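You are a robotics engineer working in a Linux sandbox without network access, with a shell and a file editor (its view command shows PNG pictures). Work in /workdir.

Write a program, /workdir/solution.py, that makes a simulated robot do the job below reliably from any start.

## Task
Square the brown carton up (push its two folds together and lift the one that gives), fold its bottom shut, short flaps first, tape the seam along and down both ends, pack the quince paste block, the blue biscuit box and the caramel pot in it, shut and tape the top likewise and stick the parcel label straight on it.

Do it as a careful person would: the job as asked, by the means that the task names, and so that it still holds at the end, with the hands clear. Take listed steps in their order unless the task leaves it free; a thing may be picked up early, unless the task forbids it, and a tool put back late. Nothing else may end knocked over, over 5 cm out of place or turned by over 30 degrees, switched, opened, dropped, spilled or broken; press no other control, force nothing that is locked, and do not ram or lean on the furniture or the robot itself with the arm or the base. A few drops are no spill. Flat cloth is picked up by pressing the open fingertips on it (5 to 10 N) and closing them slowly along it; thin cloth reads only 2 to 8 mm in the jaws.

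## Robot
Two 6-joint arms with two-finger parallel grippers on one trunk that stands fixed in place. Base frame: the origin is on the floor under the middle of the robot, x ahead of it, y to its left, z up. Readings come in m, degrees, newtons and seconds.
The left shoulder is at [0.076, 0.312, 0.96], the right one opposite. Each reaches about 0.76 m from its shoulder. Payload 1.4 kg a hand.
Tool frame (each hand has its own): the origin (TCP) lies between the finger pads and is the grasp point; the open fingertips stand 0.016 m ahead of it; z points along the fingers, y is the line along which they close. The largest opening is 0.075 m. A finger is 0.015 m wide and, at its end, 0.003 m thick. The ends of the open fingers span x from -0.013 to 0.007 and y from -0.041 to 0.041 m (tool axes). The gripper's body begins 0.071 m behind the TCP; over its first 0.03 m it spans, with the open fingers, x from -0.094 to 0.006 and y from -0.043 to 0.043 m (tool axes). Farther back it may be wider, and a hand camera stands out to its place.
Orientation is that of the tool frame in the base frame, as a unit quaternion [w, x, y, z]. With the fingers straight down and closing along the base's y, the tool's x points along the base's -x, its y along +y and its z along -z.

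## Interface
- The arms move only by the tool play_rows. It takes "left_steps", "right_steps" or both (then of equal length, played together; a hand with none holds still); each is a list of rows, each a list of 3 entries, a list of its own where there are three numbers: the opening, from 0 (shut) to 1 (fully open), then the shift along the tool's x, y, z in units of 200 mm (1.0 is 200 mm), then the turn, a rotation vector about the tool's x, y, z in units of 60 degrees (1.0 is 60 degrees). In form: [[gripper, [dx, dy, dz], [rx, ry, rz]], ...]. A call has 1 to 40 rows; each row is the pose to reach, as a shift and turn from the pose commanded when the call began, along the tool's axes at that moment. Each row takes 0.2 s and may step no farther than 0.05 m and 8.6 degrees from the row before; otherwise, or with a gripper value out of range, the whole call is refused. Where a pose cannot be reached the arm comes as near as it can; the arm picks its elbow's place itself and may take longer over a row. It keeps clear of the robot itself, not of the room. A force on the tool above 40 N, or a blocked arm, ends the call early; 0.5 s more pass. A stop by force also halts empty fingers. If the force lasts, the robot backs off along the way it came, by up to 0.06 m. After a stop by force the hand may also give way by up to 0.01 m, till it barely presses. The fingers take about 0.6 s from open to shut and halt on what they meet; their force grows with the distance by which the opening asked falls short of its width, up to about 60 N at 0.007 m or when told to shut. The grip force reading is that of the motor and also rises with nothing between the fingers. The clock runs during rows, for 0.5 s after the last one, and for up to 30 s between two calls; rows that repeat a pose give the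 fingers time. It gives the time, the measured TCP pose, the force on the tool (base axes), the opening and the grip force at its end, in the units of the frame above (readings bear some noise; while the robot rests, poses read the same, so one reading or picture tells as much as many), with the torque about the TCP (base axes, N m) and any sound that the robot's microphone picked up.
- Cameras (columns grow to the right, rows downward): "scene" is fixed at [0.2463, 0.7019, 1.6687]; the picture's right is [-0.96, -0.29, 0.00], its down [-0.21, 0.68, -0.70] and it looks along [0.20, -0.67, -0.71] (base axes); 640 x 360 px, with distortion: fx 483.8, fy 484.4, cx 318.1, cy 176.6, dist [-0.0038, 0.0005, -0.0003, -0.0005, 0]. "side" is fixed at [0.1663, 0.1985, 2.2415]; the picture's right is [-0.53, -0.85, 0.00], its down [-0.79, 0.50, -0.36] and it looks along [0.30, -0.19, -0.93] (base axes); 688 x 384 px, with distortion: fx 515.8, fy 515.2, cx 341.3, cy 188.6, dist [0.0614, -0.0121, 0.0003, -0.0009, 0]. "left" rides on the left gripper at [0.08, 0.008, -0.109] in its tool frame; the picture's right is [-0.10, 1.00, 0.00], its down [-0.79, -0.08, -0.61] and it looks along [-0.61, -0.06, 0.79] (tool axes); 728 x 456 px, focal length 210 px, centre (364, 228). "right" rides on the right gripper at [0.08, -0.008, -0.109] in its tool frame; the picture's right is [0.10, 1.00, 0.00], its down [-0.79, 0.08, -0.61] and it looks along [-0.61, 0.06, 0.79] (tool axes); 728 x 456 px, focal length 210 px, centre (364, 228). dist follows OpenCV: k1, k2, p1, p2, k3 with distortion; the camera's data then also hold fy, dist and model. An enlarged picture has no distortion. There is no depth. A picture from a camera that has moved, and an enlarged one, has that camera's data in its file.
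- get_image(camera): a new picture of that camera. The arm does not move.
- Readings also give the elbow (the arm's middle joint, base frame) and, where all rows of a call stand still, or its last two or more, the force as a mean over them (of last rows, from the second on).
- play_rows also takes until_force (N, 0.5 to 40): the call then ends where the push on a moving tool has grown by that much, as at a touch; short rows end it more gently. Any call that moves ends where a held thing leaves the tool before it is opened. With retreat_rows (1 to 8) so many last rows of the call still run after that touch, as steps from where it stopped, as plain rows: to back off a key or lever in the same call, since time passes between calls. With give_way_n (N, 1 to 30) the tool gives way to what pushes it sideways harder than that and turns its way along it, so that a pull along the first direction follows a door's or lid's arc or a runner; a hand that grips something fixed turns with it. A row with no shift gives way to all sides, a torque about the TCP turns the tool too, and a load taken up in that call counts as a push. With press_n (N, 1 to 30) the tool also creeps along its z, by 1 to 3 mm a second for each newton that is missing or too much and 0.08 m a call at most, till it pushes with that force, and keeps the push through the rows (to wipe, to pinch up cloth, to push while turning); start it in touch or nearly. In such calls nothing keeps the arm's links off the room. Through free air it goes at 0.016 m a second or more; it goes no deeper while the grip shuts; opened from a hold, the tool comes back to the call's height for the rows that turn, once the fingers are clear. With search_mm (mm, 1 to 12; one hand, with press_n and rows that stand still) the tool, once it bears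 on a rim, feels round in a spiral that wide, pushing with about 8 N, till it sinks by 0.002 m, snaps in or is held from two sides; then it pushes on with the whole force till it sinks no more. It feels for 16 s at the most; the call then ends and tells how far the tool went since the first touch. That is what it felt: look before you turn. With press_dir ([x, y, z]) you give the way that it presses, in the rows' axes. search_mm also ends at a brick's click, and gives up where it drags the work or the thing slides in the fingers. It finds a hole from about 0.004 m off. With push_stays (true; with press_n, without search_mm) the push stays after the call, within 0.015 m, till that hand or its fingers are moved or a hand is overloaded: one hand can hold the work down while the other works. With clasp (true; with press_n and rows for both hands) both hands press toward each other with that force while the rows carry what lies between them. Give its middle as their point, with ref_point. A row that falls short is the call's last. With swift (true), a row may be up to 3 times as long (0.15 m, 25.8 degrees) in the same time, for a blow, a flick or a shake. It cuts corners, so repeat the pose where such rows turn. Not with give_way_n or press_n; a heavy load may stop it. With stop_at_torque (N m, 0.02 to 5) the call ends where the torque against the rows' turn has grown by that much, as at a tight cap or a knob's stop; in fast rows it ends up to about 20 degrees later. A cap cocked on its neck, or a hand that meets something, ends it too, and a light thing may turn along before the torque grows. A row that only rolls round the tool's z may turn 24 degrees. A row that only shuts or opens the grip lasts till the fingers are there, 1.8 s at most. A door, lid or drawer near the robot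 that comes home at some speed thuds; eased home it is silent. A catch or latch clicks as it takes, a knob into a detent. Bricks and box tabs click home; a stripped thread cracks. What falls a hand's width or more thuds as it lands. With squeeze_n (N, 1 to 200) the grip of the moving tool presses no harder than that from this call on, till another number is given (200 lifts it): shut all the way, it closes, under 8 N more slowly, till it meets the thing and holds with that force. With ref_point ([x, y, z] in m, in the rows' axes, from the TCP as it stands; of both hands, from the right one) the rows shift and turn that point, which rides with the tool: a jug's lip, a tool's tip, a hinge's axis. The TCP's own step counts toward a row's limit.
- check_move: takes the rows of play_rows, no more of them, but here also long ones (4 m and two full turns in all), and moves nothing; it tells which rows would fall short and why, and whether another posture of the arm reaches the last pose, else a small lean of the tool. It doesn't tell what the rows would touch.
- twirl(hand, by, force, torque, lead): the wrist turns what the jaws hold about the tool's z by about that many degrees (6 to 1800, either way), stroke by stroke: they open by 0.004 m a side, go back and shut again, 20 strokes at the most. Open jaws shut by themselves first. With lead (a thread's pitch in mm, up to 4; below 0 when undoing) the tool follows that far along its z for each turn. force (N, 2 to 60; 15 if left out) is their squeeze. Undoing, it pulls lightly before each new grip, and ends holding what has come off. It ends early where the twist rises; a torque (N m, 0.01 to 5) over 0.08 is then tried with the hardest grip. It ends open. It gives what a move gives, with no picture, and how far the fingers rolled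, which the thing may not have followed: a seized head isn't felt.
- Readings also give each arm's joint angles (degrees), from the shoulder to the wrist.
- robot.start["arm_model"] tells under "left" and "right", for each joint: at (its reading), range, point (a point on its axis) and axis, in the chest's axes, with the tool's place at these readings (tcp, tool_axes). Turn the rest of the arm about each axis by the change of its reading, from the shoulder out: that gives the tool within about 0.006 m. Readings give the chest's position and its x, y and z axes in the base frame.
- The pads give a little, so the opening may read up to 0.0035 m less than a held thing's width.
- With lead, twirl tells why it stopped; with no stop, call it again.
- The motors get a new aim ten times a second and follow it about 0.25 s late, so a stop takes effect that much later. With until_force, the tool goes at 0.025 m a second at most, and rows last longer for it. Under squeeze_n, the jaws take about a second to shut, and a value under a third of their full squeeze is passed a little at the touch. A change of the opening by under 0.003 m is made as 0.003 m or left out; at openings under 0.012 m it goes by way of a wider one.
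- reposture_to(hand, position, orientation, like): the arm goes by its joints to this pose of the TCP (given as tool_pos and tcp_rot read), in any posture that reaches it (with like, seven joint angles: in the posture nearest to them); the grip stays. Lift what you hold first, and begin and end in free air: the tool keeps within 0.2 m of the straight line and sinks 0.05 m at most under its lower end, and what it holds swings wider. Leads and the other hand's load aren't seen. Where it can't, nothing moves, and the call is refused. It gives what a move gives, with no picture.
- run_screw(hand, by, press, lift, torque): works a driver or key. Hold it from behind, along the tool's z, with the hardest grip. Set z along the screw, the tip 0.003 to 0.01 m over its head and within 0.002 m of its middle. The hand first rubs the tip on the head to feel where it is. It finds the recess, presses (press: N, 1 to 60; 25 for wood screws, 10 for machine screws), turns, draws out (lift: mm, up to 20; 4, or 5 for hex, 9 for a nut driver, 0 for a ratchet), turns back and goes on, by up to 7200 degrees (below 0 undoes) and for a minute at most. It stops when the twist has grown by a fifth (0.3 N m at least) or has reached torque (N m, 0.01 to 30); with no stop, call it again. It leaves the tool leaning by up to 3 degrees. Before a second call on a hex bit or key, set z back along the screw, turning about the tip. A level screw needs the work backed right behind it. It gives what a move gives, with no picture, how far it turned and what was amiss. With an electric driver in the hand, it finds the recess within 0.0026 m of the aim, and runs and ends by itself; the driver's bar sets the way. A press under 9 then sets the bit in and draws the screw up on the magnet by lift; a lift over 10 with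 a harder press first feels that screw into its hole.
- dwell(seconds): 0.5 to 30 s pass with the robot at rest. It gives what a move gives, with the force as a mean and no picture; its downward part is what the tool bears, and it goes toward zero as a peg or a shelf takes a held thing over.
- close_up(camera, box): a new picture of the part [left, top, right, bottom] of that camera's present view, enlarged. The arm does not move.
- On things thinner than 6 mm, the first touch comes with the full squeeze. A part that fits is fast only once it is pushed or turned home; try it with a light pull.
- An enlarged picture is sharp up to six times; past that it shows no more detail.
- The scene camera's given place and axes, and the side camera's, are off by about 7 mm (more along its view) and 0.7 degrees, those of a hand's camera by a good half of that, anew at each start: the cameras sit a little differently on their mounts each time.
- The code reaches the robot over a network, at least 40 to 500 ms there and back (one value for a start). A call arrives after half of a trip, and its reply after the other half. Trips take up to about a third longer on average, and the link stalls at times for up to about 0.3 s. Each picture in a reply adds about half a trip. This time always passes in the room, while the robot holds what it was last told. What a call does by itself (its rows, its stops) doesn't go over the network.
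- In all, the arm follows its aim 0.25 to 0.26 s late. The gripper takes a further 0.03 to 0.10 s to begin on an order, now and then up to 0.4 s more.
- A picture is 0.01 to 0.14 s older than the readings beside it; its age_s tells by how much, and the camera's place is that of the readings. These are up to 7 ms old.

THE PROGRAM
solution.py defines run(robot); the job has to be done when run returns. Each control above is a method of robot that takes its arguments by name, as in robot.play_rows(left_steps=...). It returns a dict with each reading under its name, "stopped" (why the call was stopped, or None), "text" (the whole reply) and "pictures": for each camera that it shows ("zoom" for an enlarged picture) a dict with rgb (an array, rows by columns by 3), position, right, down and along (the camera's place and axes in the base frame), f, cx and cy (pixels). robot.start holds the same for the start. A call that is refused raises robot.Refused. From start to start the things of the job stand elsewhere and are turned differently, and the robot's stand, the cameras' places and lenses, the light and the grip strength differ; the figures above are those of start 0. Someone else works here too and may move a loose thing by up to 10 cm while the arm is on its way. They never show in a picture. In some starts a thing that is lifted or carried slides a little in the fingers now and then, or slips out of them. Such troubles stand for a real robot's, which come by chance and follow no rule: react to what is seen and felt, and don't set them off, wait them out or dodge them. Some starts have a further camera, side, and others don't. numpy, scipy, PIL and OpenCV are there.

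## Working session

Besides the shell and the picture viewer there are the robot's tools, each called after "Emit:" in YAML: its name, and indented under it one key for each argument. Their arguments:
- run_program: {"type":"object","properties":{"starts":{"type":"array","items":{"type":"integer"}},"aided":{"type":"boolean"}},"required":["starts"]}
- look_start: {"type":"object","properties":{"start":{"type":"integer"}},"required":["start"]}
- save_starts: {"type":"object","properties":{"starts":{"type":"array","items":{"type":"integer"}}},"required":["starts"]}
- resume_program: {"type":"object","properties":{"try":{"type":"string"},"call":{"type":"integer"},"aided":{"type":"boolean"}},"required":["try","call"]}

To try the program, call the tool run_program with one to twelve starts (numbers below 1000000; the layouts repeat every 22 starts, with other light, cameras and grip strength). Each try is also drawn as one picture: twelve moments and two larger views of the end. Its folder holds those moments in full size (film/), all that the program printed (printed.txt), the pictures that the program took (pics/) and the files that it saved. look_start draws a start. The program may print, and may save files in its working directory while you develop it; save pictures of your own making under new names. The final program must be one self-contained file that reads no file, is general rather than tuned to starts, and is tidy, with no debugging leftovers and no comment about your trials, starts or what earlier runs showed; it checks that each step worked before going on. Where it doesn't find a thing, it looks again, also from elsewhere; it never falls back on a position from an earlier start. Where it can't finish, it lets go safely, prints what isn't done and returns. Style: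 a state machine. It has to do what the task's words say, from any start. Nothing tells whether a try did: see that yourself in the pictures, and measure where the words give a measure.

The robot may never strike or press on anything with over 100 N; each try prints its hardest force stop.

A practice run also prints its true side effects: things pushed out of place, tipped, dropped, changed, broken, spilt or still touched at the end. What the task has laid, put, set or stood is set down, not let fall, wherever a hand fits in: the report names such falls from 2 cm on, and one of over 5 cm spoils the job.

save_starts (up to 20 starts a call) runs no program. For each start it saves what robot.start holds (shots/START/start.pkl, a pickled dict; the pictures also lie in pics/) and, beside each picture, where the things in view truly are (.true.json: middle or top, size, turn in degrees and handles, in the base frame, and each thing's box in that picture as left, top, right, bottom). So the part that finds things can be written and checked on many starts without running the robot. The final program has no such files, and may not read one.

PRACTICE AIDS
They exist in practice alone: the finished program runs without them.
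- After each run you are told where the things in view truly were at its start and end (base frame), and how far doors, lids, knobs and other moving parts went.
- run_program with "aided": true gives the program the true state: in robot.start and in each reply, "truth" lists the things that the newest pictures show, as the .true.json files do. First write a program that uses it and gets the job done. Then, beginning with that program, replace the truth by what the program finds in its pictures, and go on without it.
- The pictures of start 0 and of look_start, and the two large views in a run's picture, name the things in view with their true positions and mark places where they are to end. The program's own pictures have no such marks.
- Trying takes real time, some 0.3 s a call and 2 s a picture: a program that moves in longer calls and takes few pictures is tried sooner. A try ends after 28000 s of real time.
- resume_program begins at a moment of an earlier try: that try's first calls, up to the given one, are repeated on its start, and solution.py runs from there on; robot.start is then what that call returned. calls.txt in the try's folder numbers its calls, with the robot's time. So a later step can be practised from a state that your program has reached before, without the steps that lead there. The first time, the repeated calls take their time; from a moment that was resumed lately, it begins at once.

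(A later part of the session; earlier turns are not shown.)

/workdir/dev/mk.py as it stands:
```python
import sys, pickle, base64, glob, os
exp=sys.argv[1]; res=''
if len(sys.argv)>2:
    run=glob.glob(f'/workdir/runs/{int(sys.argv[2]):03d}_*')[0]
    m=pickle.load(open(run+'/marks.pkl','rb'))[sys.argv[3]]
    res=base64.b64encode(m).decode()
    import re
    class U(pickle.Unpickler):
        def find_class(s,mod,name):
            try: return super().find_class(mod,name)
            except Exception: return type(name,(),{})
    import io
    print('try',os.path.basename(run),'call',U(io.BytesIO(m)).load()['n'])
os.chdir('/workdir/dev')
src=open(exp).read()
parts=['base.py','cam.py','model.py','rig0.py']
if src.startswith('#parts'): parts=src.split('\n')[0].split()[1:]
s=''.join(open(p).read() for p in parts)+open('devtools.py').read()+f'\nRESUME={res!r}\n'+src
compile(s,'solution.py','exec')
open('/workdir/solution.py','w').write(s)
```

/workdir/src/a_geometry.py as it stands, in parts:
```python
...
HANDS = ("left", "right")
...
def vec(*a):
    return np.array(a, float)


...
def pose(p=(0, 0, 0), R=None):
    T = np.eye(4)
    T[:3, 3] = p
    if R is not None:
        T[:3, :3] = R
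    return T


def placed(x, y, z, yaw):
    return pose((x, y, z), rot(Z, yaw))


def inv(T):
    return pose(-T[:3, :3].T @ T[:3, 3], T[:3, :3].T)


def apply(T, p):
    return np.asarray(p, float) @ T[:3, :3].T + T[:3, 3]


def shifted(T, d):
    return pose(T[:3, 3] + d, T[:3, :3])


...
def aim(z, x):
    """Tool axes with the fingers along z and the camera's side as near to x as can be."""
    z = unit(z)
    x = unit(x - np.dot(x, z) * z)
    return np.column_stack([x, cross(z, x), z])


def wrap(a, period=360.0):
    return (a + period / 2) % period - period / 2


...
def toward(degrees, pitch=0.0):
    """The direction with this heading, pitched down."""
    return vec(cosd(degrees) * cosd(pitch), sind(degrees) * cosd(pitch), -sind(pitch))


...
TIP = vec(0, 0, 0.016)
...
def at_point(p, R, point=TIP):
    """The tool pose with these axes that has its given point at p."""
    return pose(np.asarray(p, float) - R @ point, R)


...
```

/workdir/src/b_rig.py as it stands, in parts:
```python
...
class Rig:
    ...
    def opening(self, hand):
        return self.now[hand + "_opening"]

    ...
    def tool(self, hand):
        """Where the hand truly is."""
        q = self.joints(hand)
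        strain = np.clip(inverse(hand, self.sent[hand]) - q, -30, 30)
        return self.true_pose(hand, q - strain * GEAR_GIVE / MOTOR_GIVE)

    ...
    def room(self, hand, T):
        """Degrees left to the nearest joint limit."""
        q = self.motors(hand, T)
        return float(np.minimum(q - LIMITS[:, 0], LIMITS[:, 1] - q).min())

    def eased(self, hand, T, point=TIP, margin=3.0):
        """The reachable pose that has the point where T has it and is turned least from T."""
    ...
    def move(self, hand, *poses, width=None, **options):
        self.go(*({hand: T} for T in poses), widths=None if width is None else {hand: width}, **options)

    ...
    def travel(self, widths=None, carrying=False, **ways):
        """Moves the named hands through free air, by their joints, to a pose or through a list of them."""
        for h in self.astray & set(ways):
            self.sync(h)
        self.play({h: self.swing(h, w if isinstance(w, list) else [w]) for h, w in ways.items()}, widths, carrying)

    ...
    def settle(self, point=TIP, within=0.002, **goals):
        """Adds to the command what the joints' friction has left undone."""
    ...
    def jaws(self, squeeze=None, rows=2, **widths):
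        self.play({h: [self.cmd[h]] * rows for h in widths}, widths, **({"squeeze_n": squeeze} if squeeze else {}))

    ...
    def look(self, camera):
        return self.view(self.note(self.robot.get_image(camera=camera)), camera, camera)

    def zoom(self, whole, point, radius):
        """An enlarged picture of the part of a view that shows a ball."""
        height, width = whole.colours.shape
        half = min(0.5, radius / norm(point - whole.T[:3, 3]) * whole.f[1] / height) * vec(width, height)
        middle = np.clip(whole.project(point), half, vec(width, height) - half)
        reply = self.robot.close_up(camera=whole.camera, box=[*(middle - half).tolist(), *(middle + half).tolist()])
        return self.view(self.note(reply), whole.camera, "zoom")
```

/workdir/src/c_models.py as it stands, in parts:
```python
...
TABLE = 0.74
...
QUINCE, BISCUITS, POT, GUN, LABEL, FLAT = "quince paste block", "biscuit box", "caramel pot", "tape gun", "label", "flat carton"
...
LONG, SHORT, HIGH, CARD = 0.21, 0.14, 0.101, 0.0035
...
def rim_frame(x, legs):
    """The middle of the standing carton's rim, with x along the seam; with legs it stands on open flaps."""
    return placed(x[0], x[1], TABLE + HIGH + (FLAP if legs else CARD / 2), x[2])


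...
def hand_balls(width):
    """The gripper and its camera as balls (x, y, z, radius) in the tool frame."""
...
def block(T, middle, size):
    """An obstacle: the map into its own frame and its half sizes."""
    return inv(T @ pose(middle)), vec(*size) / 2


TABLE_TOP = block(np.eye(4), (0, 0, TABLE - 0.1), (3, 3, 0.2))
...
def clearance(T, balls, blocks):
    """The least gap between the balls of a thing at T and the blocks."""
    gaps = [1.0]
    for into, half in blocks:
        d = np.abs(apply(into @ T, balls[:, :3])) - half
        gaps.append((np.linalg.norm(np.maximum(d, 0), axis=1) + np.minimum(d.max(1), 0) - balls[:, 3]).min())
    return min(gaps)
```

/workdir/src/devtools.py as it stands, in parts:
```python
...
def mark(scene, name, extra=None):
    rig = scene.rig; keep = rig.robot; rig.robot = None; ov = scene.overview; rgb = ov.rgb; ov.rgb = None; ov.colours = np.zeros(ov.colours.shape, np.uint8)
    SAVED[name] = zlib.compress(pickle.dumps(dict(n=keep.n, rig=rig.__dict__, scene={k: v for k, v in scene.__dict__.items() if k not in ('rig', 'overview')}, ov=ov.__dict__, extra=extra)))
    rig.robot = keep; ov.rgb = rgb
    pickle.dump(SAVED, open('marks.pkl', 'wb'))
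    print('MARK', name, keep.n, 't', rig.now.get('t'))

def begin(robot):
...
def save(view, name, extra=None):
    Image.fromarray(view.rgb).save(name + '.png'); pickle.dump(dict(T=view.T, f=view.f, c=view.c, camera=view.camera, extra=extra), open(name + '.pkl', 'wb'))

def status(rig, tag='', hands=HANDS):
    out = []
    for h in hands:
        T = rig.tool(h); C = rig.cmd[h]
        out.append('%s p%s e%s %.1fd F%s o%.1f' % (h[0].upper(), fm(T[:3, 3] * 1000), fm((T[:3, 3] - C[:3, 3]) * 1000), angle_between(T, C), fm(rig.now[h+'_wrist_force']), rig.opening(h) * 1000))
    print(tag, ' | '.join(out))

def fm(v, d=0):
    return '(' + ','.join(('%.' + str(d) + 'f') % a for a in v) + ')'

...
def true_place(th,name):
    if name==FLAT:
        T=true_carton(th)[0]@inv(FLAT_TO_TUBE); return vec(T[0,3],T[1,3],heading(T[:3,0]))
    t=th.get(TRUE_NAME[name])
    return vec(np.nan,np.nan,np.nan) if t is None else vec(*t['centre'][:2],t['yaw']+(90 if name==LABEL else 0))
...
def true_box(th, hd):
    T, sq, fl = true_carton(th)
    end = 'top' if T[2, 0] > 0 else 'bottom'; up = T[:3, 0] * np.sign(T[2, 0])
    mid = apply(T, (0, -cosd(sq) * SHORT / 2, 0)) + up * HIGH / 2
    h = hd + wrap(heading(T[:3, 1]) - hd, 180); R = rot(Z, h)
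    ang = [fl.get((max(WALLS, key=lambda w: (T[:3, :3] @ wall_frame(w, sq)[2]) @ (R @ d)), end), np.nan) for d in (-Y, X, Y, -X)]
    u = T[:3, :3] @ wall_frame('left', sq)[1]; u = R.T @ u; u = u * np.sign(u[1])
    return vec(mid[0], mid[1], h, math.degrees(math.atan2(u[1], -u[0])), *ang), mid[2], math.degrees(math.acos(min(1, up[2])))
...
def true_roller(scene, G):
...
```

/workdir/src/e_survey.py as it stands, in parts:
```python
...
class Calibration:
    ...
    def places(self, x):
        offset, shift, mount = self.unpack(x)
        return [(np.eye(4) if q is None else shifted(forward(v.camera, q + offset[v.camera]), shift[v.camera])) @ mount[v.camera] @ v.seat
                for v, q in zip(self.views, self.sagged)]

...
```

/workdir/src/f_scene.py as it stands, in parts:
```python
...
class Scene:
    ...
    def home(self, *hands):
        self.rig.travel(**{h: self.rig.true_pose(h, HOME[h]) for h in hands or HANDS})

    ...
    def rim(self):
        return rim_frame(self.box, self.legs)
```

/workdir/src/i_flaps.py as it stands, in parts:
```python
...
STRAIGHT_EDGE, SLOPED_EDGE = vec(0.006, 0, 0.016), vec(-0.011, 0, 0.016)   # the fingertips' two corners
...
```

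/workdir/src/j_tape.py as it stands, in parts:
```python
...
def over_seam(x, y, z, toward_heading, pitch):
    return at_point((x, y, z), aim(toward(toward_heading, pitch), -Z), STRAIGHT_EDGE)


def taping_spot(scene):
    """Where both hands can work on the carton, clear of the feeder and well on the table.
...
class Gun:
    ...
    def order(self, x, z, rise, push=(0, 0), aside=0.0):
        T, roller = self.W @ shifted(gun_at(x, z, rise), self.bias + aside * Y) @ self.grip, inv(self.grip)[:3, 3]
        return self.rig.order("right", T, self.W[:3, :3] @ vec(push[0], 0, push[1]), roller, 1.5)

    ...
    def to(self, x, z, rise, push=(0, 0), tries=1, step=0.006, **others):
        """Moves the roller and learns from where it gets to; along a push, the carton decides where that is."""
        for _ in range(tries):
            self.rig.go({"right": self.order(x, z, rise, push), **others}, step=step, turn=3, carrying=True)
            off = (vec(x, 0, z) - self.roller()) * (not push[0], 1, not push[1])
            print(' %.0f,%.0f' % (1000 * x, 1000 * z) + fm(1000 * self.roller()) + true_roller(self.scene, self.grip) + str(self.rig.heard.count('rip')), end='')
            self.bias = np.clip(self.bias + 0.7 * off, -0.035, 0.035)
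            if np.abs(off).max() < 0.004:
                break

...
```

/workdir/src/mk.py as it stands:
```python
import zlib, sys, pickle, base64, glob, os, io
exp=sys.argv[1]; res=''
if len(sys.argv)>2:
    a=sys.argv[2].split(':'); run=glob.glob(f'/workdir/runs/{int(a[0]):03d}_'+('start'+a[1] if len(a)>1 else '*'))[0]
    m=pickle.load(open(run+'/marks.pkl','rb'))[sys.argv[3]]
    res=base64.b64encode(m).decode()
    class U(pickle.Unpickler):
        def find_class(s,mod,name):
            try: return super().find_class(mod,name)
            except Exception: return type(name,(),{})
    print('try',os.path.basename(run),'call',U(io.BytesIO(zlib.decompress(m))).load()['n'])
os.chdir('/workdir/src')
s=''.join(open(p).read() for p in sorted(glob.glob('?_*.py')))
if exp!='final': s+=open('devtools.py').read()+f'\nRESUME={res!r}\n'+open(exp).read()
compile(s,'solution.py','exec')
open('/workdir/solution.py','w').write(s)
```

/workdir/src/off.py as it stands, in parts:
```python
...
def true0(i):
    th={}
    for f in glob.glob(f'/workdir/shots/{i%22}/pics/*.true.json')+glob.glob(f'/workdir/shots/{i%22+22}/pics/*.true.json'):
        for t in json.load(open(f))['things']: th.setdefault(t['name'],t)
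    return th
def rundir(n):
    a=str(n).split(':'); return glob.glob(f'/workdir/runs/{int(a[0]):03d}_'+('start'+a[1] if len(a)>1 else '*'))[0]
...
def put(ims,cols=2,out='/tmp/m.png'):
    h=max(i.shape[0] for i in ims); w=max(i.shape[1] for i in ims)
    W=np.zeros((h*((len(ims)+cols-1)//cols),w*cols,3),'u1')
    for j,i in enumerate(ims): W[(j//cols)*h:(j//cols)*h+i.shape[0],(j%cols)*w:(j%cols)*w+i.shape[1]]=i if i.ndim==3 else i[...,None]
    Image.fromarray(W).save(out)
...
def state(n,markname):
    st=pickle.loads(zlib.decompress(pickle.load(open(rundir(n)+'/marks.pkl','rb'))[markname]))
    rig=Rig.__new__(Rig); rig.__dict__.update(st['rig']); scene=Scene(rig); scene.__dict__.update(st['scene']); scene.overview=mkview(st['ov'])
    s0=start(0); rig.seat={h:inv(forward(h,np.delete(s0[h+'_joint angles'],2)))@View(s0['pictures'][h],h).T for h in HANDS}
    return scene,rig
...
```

Emit:
resume_program:
  try: "067_start13"
  call: 374
  aided: true

```text
start 13: the program ran to its end; ended at 826 s after 119 calls; force stops 0; side effects: none; picture: runs/073_start13/film.png
truly, at the start (base frame, m): brown carton middle [0.475, -0.08, 0.742], turned -90.0 degrees; quince paste block middle [0.361, 0.182, 0.758], turned -178.0 degrees; brown carton inside top [0.43, -0.08, 0.813], turned -90.0 degrees; blue biscuit box middle [0.61, 0.275, 0.761], turned -114.0 degrees; caramel pot middle [0.45, 0.358, 0.764], turned 125.0 degrees; parcel label middle [0.665, 0.11, 0.815], turned -90.0 degrees; brown carton front bottom flap middle [0.389, -0.08, 0.742], turned to 0.0 degrees (shut 90.0, open 0.0); brown carton left bottom flap middle [0.393, -0.045, 0.748], turned to 0.0 degrees (shut 90.0, open 0.0); brown carton back bottom flap middle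 [0.389, -0.22, 0.751], turned to 0.0 degrees (shut 90.0, open 0.0); brown carton right bottom flap middle [0.393, -0.255, 0.744], turned to -0.0 degrees (shut 90.0, open 0.0); brown carton left wall middle [0.475, -0.045, 0.748], turned to 2.0 degrees (shut 90.0, open 0.0); brown carton back wall middle [0.475, -0.22, 0.751], turned to 178.0 degrees (shut 90.0, open 0.0); brown carton right wall middle [0.475, -0.255, 0.744], turned to 2.0 degrees (shut 90.0, open 0.0); brown carton left top flap middle [0.557, -0.045, 0.748], turned to 0.0 degrees (shut 90.0, open 0.0); brown carton front top flap middle [0.561, -0.08, 0.742], turned to 0.0 degrees (shut 90.0, open 0.0); brown carton back top flap middle [0.561, -0.22, 0.751], turned to 0.0 degrees (shut 90.0, open 0.0)
truly, at the end (base frame, m): brown carton middle [0.495, -0.108, 0.792], turned -9.0 degrees; quince paste block middle [0.502, -0.182, 0.806], turned -9.0 degrees; brown carton inside top [0.484, -0.179, 0.748], turned -9.0 degrees; parcel label middle [0.665, 0.11, 0.815], turned -90.0 degrees; brown carton left top flap middle [0.414, -0.168, 0.839], turned to 90.0 degrees (shut 90.0, open 0.0); brown carton back top flap middle [0.479, -0.214, 0.843], turned to 90.3 degrees (shut 90.0, open 0.0); brown carton back wall middle [0.473, -0.25, 0.792], turned to 90.1 degrees (shut 90.0, open 0.0); brown carton left wall middle [0.378, -0.163, 0.792], turned to 89.9 degrees (shut 90.0, open 0.0); brown carton front top flap middle [0.489, -0.143, 0.843], turned to 90.3 degrees (shut 90.0, open 0.0); brown carton right top flap middle [0.554, -0.189, 0.839], turned to 90.0 degrees (shut 90.0, open 0.0); brown carton left bottom flap middle [0.414, -0.168, 0.745], turned to 89.7 degrees (shut 90.0, open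 0.0); red tape gun middle [0.518, -0.47, 0.769], turned 9.0 degrees; brown carton right wall middle [0.59, -0.195, 0.792], turned to 89.9 degrees (shut 90.0, open 0.0); brown carton front bottom flap middle [0.489, -0.143, 0.742], turned to 90.0 degrees (shut 90.0, open 0.0)
truly, parts that move: brown carton front bottom flap turns from 90 (shut) to 0 (open) degrees: 0 at the start, 0 to 90 on the way, 90 at the end; brown carton left bottom flap turns from 90 (shut) to 0 (open) degrees: 0 at the start, 0 to 89.7 on the way, 89.7 at the end; brown carton back bottom flap turns from 90 (shut) to 0 (open) degrees: 0 at the start, 0 to 0 on the way, 0 at the end; brown carton right bottom flap turns from 90 (shut) to 0 (open) degrees: -0 at the start, -0 to 89.7 on the way, 89.7 at the end; brown carton left wall turns from 90 (shut) to 0 (open) degrees: 2 at the start, 2 to 90 on the way, 89.9 at the end; brown carton back wall turns from 90 (shut) to 0 (open) degrees: 178 at the start, 90 to 178 on the way, 90.1 at the end; brown carton right wall turns from 90 (shut) to 0 (open) degrees: 2 at the start, 2 to 90 on the way, 89.9 at the end; brown carton left top flap turns from 90 (shut) to 0 (open) degrees: 0 at the start, 0 to 90 on the way, 90 at the end
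   spot (0.49,-0.18,-10.00) 10.0
   confirm (-0,1,0) 0.90
slid (1,5,1)
longT box (484,-179,-9,90,49,87,50,87) e (5,-0,-0,-0,2,-9,2,-7)  a0.96
MARK longT 400 t 698.0
 slid (0.1,-0.5,-2.0) [[82.  1.]]   confirm (3,-3,-1) 0.70
   hold (-56,1,7)
held box (484,-179,-9,90,90,90,90,90) e (4,5,3,-1,-5,0,-6,0)  a0.62
 slid (0.1,-0.4,-0.2) [[81.  5.]] 130,-44(129,2,-44)T(127,7,-41,79,2,-2)0 120,-44(124,2,-42)T(123,5,-39,78,4,-1)1 120,-44(125,2,-41)T(121,5,-39,79,4,-1)1 120,-30(124,-2,-32)T(121,2,-29,79,3,-1)2 120,-14(120,-1,-12)T(121,2,-9,79,2,-1)3 120,-12(120,-1,-16)T(121,2,-12,79,2,-1)3 124,22(125,-3,19)T(124,2,22,76,2,-1)3 102,22(102,1,21)T(103,3,25,76,3,-1)3 100,14(96,-7,11)T(98,-2,14,76,3,0)4 80,14(96,-5,11)T(97,-2,13,73,2,0)4 60,14(70,0,11)T(72,2,14,72,3,0)5 45,14(46,1,11)T(47,1,14,73,2,0)6 slid (-0.6,-0.3,0.4) [[82.  9.]] 20,14(14,0,12)T(15,-2,14,69,3,1)7 -10,14(-12,1,13)T(-13,-2,13,62,2,0)8 -40,14(-41,1,13)T(-43,-5,13,56,3,1)10 -70,14(-74,-1,14)T(-76,-7,14,49,2,1)12 -88,14(-90,1,14)T(-92,-6,13,45,2,0)13 -100,20(-102,4,16)T(-102,-1,19,43,3,-1)13 slid (0.6,-0.4,1.7) [[78. 10.]] -129,18(-128,0,19)T(-128,-6,22,43,3,-1)13 -126,-32(-125,0,-31)T(-127,-7,-30,43,3,-1)13 -118,-33(-121,1,-38)T(-122,-7,-36,43,3,-1)13 -120,-32(-121,-0,-32)T(-120,-6,-28,42,4,-1)13 -120,-32(-122,-0,-33)T(-122,-6,-30,43,4,-1)14 -120,-26(-122,-0,-26)T(-120,-7,-22,42,3,-1)14 -120,-16(-121,-0,-17)T(-121,-7,-14,43,3,-1)15 -120,-35(-122,3,-28)T(-122,-4,-26,43,4,-1)16 -120,-50(-121,4,-48)T(-122,-3,-46,43,4,-1)17   [481 play_rows] heard: snap
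 -120,-50(-124,4,-49)T(-123,-3,-47,50,5,-2)17
tapedT box (484,-179,-9,90,90,90,90,90) e (5,1,0,-0,-1,-1,-3,-1)  a0.96
MARK tapedT 493 t 824.9
```

```bash
cd /workdir/src; python3 - <<'E'
exec(open('/workdir/src/off.py').read())
for r in (64,65,66,73):
    for f in sorted(glob.glob(rundir(r)+'/v*.pkl')):
        V,th=pickle.load(open(f,'rb')); t=th.get('brown carton back bottom flap')
        print(r,f[-8:], t and (t['now'],t['centre'],t['pivot']))
V,th=pickle.load(open(sorted(glob.glob(rundir(73)+'/v*.pkl'))[-1],'rb'))
put([cv2.resize(v['rgb'],(640,380)) for v in V],2)
E
```

```text
64 v153.pkl (50.2, [0.409, -0.261, 0.935], [0.399, -0.287, 0.912])
64 v160.pkl (90.3, [0.413, -0.252, 0.912], [0.4, -0.285, 0.912])
64 v206.pkl (90.3, [0.414, -0.255, 0.912], [0.401, -0.288, 0.912])
65 v210.pkl (90.3, [0.413, -0.254, 0.912], [0.4, -0.287, 0.912])
65 v229.pkl (90.2, [0.432, -0.108, 0.742], [0.43, -0.144, 0.742])
65 v232.pkl (90.2, [0.432, -0.108, 0.742], [0.43, -0.144, 0.742])
66 v232.pkl (90.2, [0.432, -0.108, 0.742], [0.43, -0.144, 0.742])
66 v244.pkl None
66 v248.pkl None
66 v256.pkl None
66 v271.pkl (90.2, [0.449, 0.005, 0.742], [0.485, 0.005, 0.742])
66 v307.pkl (90.2, [0.449, 0.004, 0.742], [0.485, 0.005, 0.742])
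66 v332.pkl (90.2, [0.449, 0.004, 0.742], [0.485, 0.005, 0.742])
66 v343.pkl None
66 v347.pkl (90.2, [0.449, 0.004, 0.742], [0.485, 0.005, 0.742])
73 v377.pkl None
73 v400.pkl None
73 v413.pkl None
73 v420.pkl None
73 v493.pkl None
```

View /tmp/m.png

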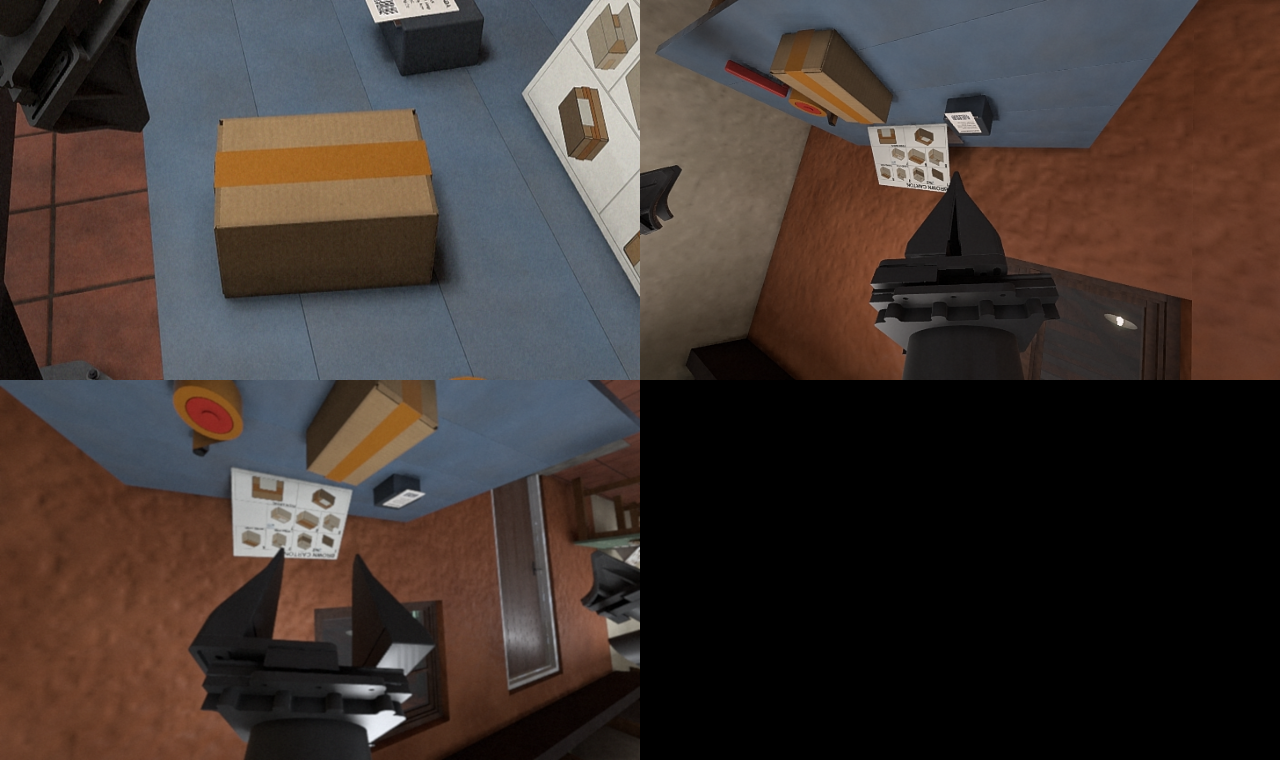

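```bash
cd /workdir/src; python3 - <<'E'
p='/workdir/src/j_tape.py'; s=open(p).read()
s=s.replace(" + true_roller(self.scene, self.grip)","")
open(p,'w').write(s)
E
cat > x7.py <<'E'
def label_pinch(swing,pitch,side,x=-0.040):
    return at_point((x,0,0),aim(toward(swing,pitch),side*toward(swing+90)))
def tl(rig,tag):
    rig.robot.get_image(camera='scene'); t=rig.robot.th['parcel label']; print(tag,t['centre'],t['size'],t['yaw'],t['tilt'],t['foot_top_z'])
def run(robot):
    scene,rig,_=begin(robot); h='left'
    sv=rig.look('scene'); save(rig.zoom(sv,vec(0.76,-0.15,0.80),0.11),'leaf')
    p=scene.places[LABEL]; L=placed(p[0],p[1],TABLE+0.075,wrap(p[2],180)); print(fm(p,3))
    for side in (1,-1): print([round(rig.room(h,L@label_pinch(sw,pi,side))) for sw in (-15,0) for pi in (0,10,20)])
    G=label_pinch(0,10,1); P=L@G; B=P@pose(-0.05*Z)
    rig.travel({h:0.03},left=[rig.eased(h,shifted(B,0.1*Z)),B]); rig.settle(left=B)
    save(rig.look(h),'a0'); 
    rig.move(h,P,step=0.01); rig.settle(left=P); status(rig)
    save(rig.look(h),'a1'); save(rig.zoom(sv,L[:3,3],0.1),'s1'); tl(rig,'open')
    rig.jaws(20,left=0); status(rig); tl(rig,'shut'); mark(scene,'pinched',(L,G))
    save(rig.look(h),'a2'); save(rig.zoom(sv,L[:3,3],0.1),'s2')
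    for k,d in enumerate(((-0.005,0,0.01),(-0.03,0,0.025),(-0.07,0,0.04),(-0.1,0,0.1))):
        rig.move(h,L@shifted(G,vec(*d)),step=0.008); status(rig,hands=[h]); tl(rig,str(d))
        save(rig.look(h),'b%d'%k); save(rig.zoom(sv,L[:3,3]+vec(*d)*0.7,0.12),'t%d'%k)
    mark(scene,'lifted',(L,G))
E
python3 mk.py x7.py 73:13 tapedT
```

```text
try 073_start13 call 493
```

Emit:
resume_program:
  try: "073_start13"
  call: 493
  aided: true

```text
start 13: the program ran to its end; ended at 855 s after 30 calls; force stops 0; side effects: gal label is still touched; picture: runs/074_start13/film.png
truly, at the start (base frame, m): brown carton middle [0.475, -0.08, 0.742], turned -90.0 degrees; quince paste block middle [0.361, 0.182, 0.758], turned -178.0 degrees; brown carton inside top [0.43, -0.08, 0.813], turned -90.0 degrees; blue biscuit box middle [0.61, 0.275, 0.761], turned -114.0 degrees; caramel pot middle [0.45, 0.358, 0.764], turned 125.0 degrees; parcel label middle [0.665, 0.11, 0.815], turned -90.0 degrees; brown carton front bottom flap middle [0.389, -0.08, 0.742], turned to 0.0 degrees (shut 90.0, open 0.0); brown carton left bottom flap middle [0.393, -0.045, 0.748], turned to 0.0 degrees (shut 90.0, open 0.0); brown carton back bottom flap middle [0.389, -0.22, 0.751], turned to 0.0 degrees (shut 90.0, open 0.0); brown carton right bottom flap middle [0.393, -0.255, 0.744], turned to -0.0 degrees (shut 90.0, open 0.0); brown carton left wall middle [0.475, -0.045, 0.748], turned to 2.0 degrees (shut 90.0, open 0.0); brown carton back wall middle [0.475, -0.22, 0.751], turned to 178.0 degrees (shut 90.0, open 0.0); brown carton right wall middle [0.475, -0.255, 0.744], turned to 2.0 degrees (shut 90.0, open 0.0); brown carton left top flap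 middle [0.557, -0.045, 0.748], turned to 0.0 degrees (shut 90.0, open 0.0); brown carton front top flap middle [0.561, -0.08, 0.742], turned to 0.0 degrees (shut 90.0, open 0.0); brown carton back top flap middle [0.561, -0.22, 0.751], turned to 0.0 degrees (shut 90.0, open 0.0)
truly, at the end (base frame, m): brown carton middle [0.495, -0.108, 0.792], turned -9.0 degrees; quince paste block middle [0.503, -0.182, 0.806], turned -9.0 degrees; brown carton inside top [0.484, -0.179, 0.748], turned -9.0 degrees; parcel label middle [0.561, 0.113, 0.895], turned -90.0 degrees; label feeder middle [0.691, 0.11, 0.777], turned -90.0 degrees; brown carton front top flap middle [0.49, -0.143, 0.843], turned to 90.3 degrees (shut 90.0, open 0.0); brown carton left top flap middle [0.414, -0.168, 0.839], turned to 90.0 degrees (shut 90.0, open 0.0); brown carton front bottom flap middle [0.49, -0.143, 0.742], turned to 90.0 degrees (shut 90.0, open 0.0); brown carton right top flap middle [0.554, -0.189, 0.839], turned to 90.0 degrees (shut 90.0, open 0.0); brown carton left wall middle [0.378, -0.163, 0.792], turned to 89.9 degrees (shut 90.0, open 0.0); brown carton back top flap middle [0.479, -0.214, 0.843], turned to 90.3 degrees (shut 90.0, open 0.0); brown carton right wall middle [0.59, -0.195, 0.792], turned to 89.9 degrees (shut 90.0, open 0.0); brown carton left bottom flap middle [0.414, -0.168, 0.745], turned to 89.7 degrees (shut 90.0, open 0.0); brown carton back wall middle [0.473, -0.25, 0.792], turned to 90.1 degrees (shut 90.0, open 0.0); red tape gun middle [0.515, -0.476, 0.769], turned 9.0 degrees
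truly, parts that move: brown carton front bottom flap turns from 90 (shut) to 0 (open) degrees: 0 at the start, 0 to 90 on the way, 90 at the end; brown carton left bottom flap turns from 90 (shut) to 0 (open) degrees: 0 at the start, 0 to 89.7 on the way, 89.7 at the end; brown carton back bottom flap turns from 90 (shut) to 0 (open) degrees: 0 at the start, 0 to 0 on the way, 0 at the end; brown carton right bottom flap turns from 90 (shut) to 0 (open) degrees: -0 at the start, -0 to 89.7 on the way, 89.7 at the end; brown carton left wall turns from 90 (shut) to 0 (open) degrees: 2 at the start, 2 to 90 on the way, 89.9 at the end; brown carton back wall turns from 90 (shut) to 0 (open) degrees: 178 at the start, 90 to 178 on the way, 90.1 at the end; brown carton right wall turns from 90 (shut) to 0 (open) degrees: 2 at the start, 2 to 90 on the way, 89.9 at the end; brown carton left top flap turns from 90 (shut) to 0 (open) degrees: 0 at the start, 0 to 90 on the way, 90 at the end
(0.670,0.112,-0.132)
[10, 25, 28, 16, 30, 36]
[8, 23, 32, 7, 23, 24]
 L p(614,111,818) e(-1,-0,2) 0.2d F(-2,-0,1) o30.1 | R p(320,-336,1106) e(-1,-1,2) 0.7d F(-1,0,0) o54.7
open [0.665, 0.11, 0.815] [0.076, 0.114, 0.0] -90.0 0 [0.814, 0.816]
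 L p(615,110,820) e(1,-1,5) 1.6d F(1,-1,2) o0.6 | R p(320,-336,1106) e(-1,-1,2) 0.7d F(0,-1,1) o54.7
shut [0.665, 0.11, 0.818] [0.076, 0.114, 0.0] -90.0 0 [0.815, 0.821]
MARK pinched 505 t 842.1
 L p(608,113,825) e(-0,1,-3) 0.2d F(1,-1,-1) o0.5
(-0.005, 0, 0.01) [0.659, 0.114, 0.82] [0.076, 0.114, 0.0] -90.0 5 [0.815, 0.826]
 L p(585,112,838) e(1,-0,-4) 0.7d F(2,-1,-1) o0.5
(-0.03, 0, 0.025) [0.635, 0.113, 0.827] [0.076, 0.114, 0.0] -90.0 14 [0.815, 0.839]
 L p(544,112,853) e(1,0,-4) 0.7d F(3,-1,-2) o0.5
(-0.07, 0, 0.04) [0.592, 0.113, 0.834] [0.076, 0.114, 0.0] -90.0 22 [0.815, 0.853]
 L p(515,112,916) e(1,0,-2) 0.5d F(1,-1,-1) o0.5
(-0.1, 0, 0.1) [0.561, 0.113, 0.895] [0.076, 0.114, 0.0] -90.0 25 [0.873, 0.916]
MARK lifted 523 t 853.4
```

```bash
cd /workdir/src; python3 - <<'E'
exec(open('/workdir/src/off.py').read())
d=rundir(74); im=lambda n:np.array(Image.open(f'{d}/{n}.png').convert('RGB'))
put([cv2.resize(im(n),(560,330)) for n in ('leaf','a1','s2','t1','t3','b3')],2)
E
```

```text
(no output)
```

View /tmp/m.png

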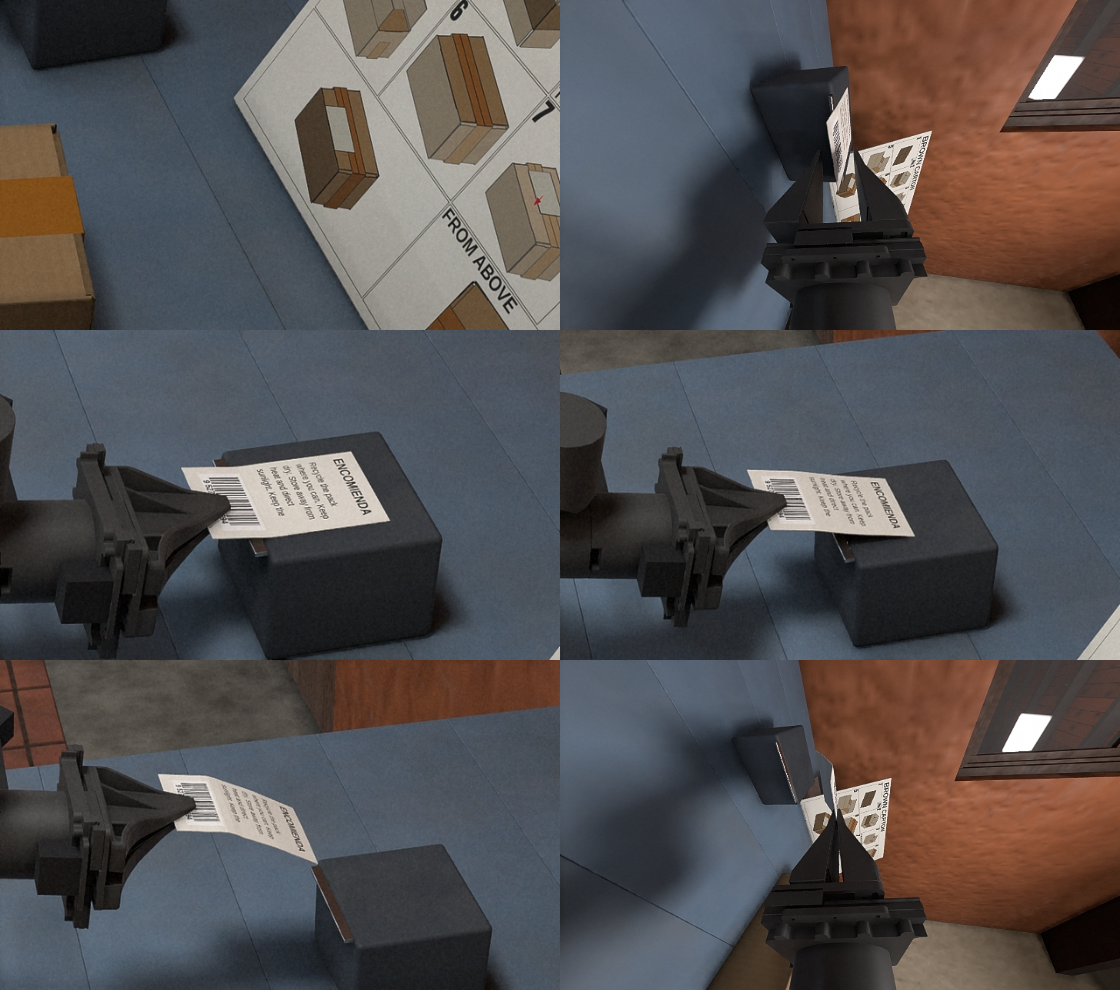

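```bash
cd /workdir/src; cat > x7.py <<'E'
def label_pinch(swing,pitch,side,x=-0.040):
    return at_point((x,0,0),aim(toward(swing,pitch),side*toward(swing+90)))
def run(robot):
    scene,rig,(L,G)=begin(robot); h='left'
    sv=rig.look('scene'); save(rig.zoom(sv,vec(0.80,-0.26,0.80),0.08),'leaf')
    W=scene.rim()@pose((0,0.022,CARD/2)); n=[0]
    def tl(tag):
        save(rig.zoom(sv,W[:3,3]+0.02*Z,0.11),'s%d'%n[0]); n[0]+=1
        t=rig.robot.th['parcel label']; b,z,_=true_box(rig.robot.th,scene.box[2]); F=placed(b[0],b[1],z,b[2])
        print(tag,fm(1000*apply(inv(F),t['centre'])),'yaw%.0f'%wrap(t['yaw']+90-b[2],180),'tilt',t['tilt'],fm(1000*(vec(*t['foot_top_z'])-z)),'tip',fm(1000*apply(inv(W)@rig.tool(h),TIP)),'o%.1f'%(1000*rig.opening(h)))
    def lay(dx,z,pitch): return rig.eased(h,W@shifted(label_pinch(0,pitch,1),vec(dx,0,z)))
    def pat(x,z,f=0,w=0): return rig.order('right',W@over_seam(x,0,z,80,60),-f*Z,STRAIGHT_EDGE)
    print([round(rig.room(h,W@label_pinch(0,p,s))) for s in (1,-1) for p in (0,10,20)],round(rig.room('right',W@over_seam(0,0,0,80,60))))
    rig.move(h,lay(0.012,0.11,10),lay(0.012,0.06,10)); rig.settle(left=lay(0.012,0.06,10)); tl('over')
    rig.move(h,lay(0.008,0.035,10),step=0.006); tl('touch')
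    rig.move(h,lay(0,0.012,15),step=0.006); rig.settle(left=lay(0,0.012,15)); tl('down'); mark(scene,'down',(L,G))
    rig.travel({'right':0.03},right=[pat(0.03,0.1),pat(0.028,0.03)]); rig.settle(right=pat(0.028,0.03))
    rig.move('right',pat(0.028,0),pat(0.028,0,6),step=0.008); tl('pressed')
    rig.jaws(left=0.012); tl('open')
    rig.move(h,lay(-0.015,0.012,15),step=0.005); tl('half')
    rig.move(h,lay(-0.05,0.018,15),lay(-0.07,0.08,15),step=0.01); tl('out')
    rig.move('right',pat(0.028,0.015),pat(-0.028,0.025),pat(-0.028,0),pat(-0.028,0,6),pat(-0.028,0.03),pat(-0.028,0.08),step=0.008); tl('patted')
    scene.home(); tl('end'); save(rig.look('left'),'endl'); mark(scene,'end')
E
python3 mk.py x7.py 74:13 lifted
```

```text
try 074_start13 call 523
```

Emit:
resume_program:
  try: "074_start13"
  call: 523
  aided: true

```text
start 13: the program ran to its end; ended at 889 s after 24 calls; force stops 0; side effects: none; picture: runs/075_start13/film.png
truly, at the start (base frame, m): brown carton middle [0.475, -0.08, 0.742], turned -90.0 degrees; quince paste block middle [0.361, 0.182, 0.758], turned -178.0 degrees; brown carton inside top [0.43, -0.08, 0.813], turned -90.0 degrees; blue biscuit box middle [0.61, 0.275, 0.761], turned -114.0 degrees; caramel pot middle [0.45, 0.358, 0.764], turned 125.0 degrees; parcel label middle [0.665, 0.11, 0.815], turned -90.0 degrees; brown carton front bottom flap middle [0.389, -0.08, 0.742], turned to 0.0 degrees (shut 90.0, open 0.0); brown carton left bottom flap middle [0.393, -0.045, 0.748], turned to 0.0 degrees (shut 90.0, open 0.0); brown carton back bottom flap middle [0.389, -0.22, 0.751], turned to 0.0 degrees (shut 90.0, open 0.0); brown carton right bottom flap middle [0.393, -0.255, 0.744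], turned to -0.0 degrees (shut 90.0, open 0.0); brown carton left wall middle [0.475, -0.045, 0.748], turned to 2.0 degrees (shut 90.0, open 0.0); brown carton back wall middle [0.475, -0.22, 0.751], turned to 178.0 degrees (shut 90.0, open 0.0); brown carton right wall middle [0.475, -0.255, 0.744], turned to 2.0 degrees (shut 90.0, open 0.0); brown carton left top flap middle [0.557, -0.045, 0.748], turned to 0.0 degrees (shut 90.0, open 0.0); brown carton front top flap middle [0.561, -0.08, 0.742], turned to 0.0 degrees (shut 90.0, open 0.0); brown carton back top flap middle [0.561, -0.22, 0.751], turned to 0.0 degrees (shut 90.0, open 0.0)
truly, at the end (base frame, m): brown carton middle [0.494, -0.108, 0.792], turned -8.0 degrees; parcel label middle [0.488, -0.154, 0.845], turned -98.0 degrees; brown carton left top flap middle [0.414, -0.169, 0.839], turned to 90.0 degrees (shut 90.0, open 0.0); brown carton back top flap middle [0.479, -0.215, 0.843], turned to 90.2 degrees (shut 90.0, open 0.0); brown carton back wall middle [0.474, -0.25, 0.792], turned to 90.1 degrees (shut 90.0, open 0.0); brown carton left wall middle [0.378, -0.164, 0.792], turned to 89.9 degrees (shut 90.0, open 0.0); brown carton front top flap middle [0.489, -0.143, 0.843], turned to 90.3 degrees (shut 90.0, open 0.0); brown carton right top flap middle [0.555, -0.189, 0.839], turned to 89.9 degrees (shut 90.0, open 0.0); red tape gun middle [0.515, -0.476, 0.769], turned 9.0 degrees; brown carton right wall middle [0.59, -0.194, 0.792], turned to 89.9 degrees (shut 90.0, open 0.0)
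truly, parts that move: brown carton front bottom flap turns from 90 (shut) to 0 (open) degrees: 0 at the start, 0 to 0 on the way, 0 at the end; brown carton left bottom flap turns from 90 (shut) to 0 (open) degrees: 0 at the start, 0 to 0 on the way, 0 at the end; brown carton back bottom flap turns from 90 (shut) to 0 (open) degrees: 0 at the start, 0 to 0 on the way, 0 at the end; brown carton right bottom flap turns from 90 (shut) to 0 (open) degrees: -0 at the start, -0 to -0 on the way, -0 at the end; brown carton left wall turns from 90 (shut) to 0 (open) degrees: 2 at the start, 2 to 89.9 on the way, 89.9 at the end; brown carton back wall turns from 90 (shut) to 0 (open) degrees: 178 at the start, 90.1 to 178 on the way, 90.1 at the end; brown carton right wall turns from 90 (shut) to 0 (open) degrees: 2 at the start, 2 to 89.9 on the way, 89.9 at the end; brown carton left top flap turns from 90 (shut) to 0 (open) degrees: 0 at the start, 0 to 90 on the way, 90 at the end
[24, 33, 37, 15, 20, 10] 49
over (7,22,43) yaw-0 tilt 23 (23,63) tip (-28,-1,61) o0.5
touch (6,23,21) yaw-0 tilt 23 (2,41) tip (-30,-1,39) o0.5
down (1,26,8) yaw1 tilt 4 (1,15) tip (-40,1,12) o0.5
MARK down 532 t 863.0
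pressed (1,26,8) yaw1 tilt 5 (1,15) tip (-40,1,12) o0.6
open (1,25,10) yaw0 tilt 0 (1,18) tip (-38,-1,17) o11.5
half (0,25,5) yaw0 tilt 0 (1,8) tip (-53,-2,14) o11.5
out (0,25,2) yaw0 tilt 0 (1,2) tip (-109,-0,75) o11.5
patted (0,25,2) yaw0 tilt 0 (1,2) tip (-109,-0,74) o11.5
end (0,25,2) yaw0 tilt 0 (1,2) tip (-210,400,222) o11.5
MARK end 547 t 888.4
```

```bash
cd /workdir/src; python3 - <<'E'
exec(open('/workdir/src/off.py').read())
d=rundir(75); im=lambda n:np.array(Image.open(f'{d}/{n}.png').convert('RGB'))
put([cv2.resize(im(n),(560,315)) for n in ('leaf','s2','s3','s5','s6','s8')],2)
E
```

```text
(no output)
```

View /tmp/m.png

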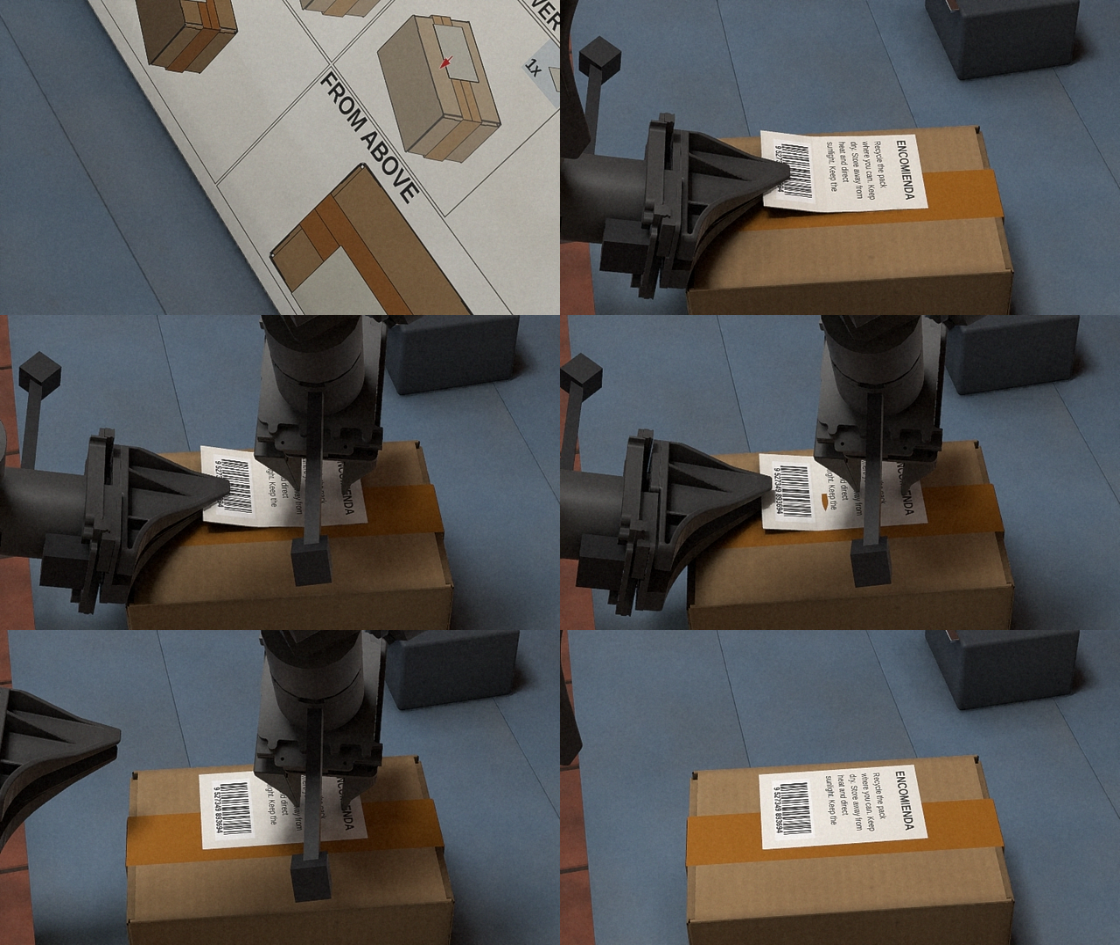

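```bash
cd /workdir/src
cat > l_label.py <<'E'


# ================================================================ the label
# In the label's own frame, whose x runs from the end that overhangs the feeder to the other.

LABEL_ON_TOP = pose((0, 0.025, CARD / 2))
PINCHING_HAND = hand_balls(0.035)


def label_pinch(swing, pitch, camera):
    """The hand with one finger over the label's end and one under it."""
    return at_point((-0.041, 0, 0), aim(toward(swing, pitch), camera * toward(swing + 90)))


def on_feeder(scene):
    place = scene.places[LABEL]
    return placed(place[0], place[1], TABLE + 0.075, wrap(place[2], 180))


def label_grasp(scene, W):
    """The best way to bring the label to the carton at W, as (merit, hand, swing, pitch, camera's side)."""
    rig, L, ways = scene.rig, on_feeder(scene), []
    carton = [block(W, (0, 0, -HIGH / 2), (LONG + 2 * CARD, SHORT + 2 * CARD, HIGH + CARD))]
    for hand, swing, pitch, camera in itertools.product(HANDS, range(-40, 41, 10), (10, 20, 30), (1, -1)):
        P = L @ label_pinch(swing, pitch, camera)
        room = min(rig.room(hand, P), rig.room(hand, W @ LABEL_ON_TOP @ label_pinch(swing, 15, camera)))
        if room > 0:
            gap = min(clearance(P @ pose(-back * Z), PINCHING_HAND, carton + [TABLE_TOP]) for back in (0, 0.02, 0.04))
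            ways.append((min(room, 1000 * gap - 5, 12 - abs(swing) / 8 - pitch / 10), hand, swing, pitch, camera))
    return max(ways, default=(-99,))
E
cat > /tmp/p3.py <<'E'
exec(open('/workdir/src/off.py').read())
import io,contextlib
scene,rig=state(67,'firstT')
rig.offset={h:np.zeros(6) for h in HANDS}; rig.shift={h:np.zeros(3) for h in HANDS}
for i in range(22):
    th=true0(i); scene.places={LABEL:true_place(th,LABEL)}; scene.legs=False
    with contextlib.redirect_stdout(io.StringIO()): x=taping_spot(scene)
    w=label_grasp(scene,rim_frame(x,False)); print(i,fm(x,2),'%.0f'%w[0],w[1:],end=' | ')
E
python3 /tmp/p3.py
```

```text
0 (0.49,-0.18,-10.00) 11 ('left', 0, 10, 1) | 1 (0.49,-0.18,-10.00) 11 ('left', 0, 10, -1) | 2 (0.42,-0.04,10.00) 5 ('right', 0, 30, 1) | 3 (0.49,-0.18,-10.00) 11 ('left', 0, 10, 1) | 4 (0.49,-0.19,-12.00) 6 ('right', -20, 30, -1) | 5 (0.49,-0.18,-10.00) 11 ('right', 0, 10, -1) | 6 (0.49,-0.18,-10.00) 11 ('right', 0, 10, -1) | 7 (0.49,-0.18,-10.00) 11 ('left', 0, 10, 1) | 8 (0.49,-0.18,-10.00) 11 ('left', 0, 10, 1) | 9 (0.49,-0.18,-10.00) 9 ('right', 0, 30, -1) | 10 (0.49,-0.18,-10.00) 11 ('right', 0, 10, -1) | 11 (0.49,-0.18,-10.00) 11 ('left', 0, 10, 1) | 12 (0.43,-0.05,8.00) 5 ('right', 0, 30, 1) | 13 (0.49,-0.18,-10.00) 11 ('left', 0, 10, 1) | 14 (0.49,-0.18,-10.00) 10 ('right', 0, 20, -1) | 15 (0.49,-0.18,-10.00) 9 ('right', 0, 30, -1) | 16 (0.49,-0.18,-10.00) 11 ('right', 0, 10, -1) | 17 (0.49,-0.18,-10.00) 11 ('right', 0, 10, -1) | 18 (0.42,-0.04,10.00) 5 ('right', 0, 30, 1) | 19 (0.49,-0.18,-10.00) 11 ('right', 0, 10, -1) | 20 (0.48,-0.15,-6.00) 11 ('left', 0, 10, 1) | 21 (0.49,-0.18,-10.00) 11 ('left', 0, 10, 1) | 
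```

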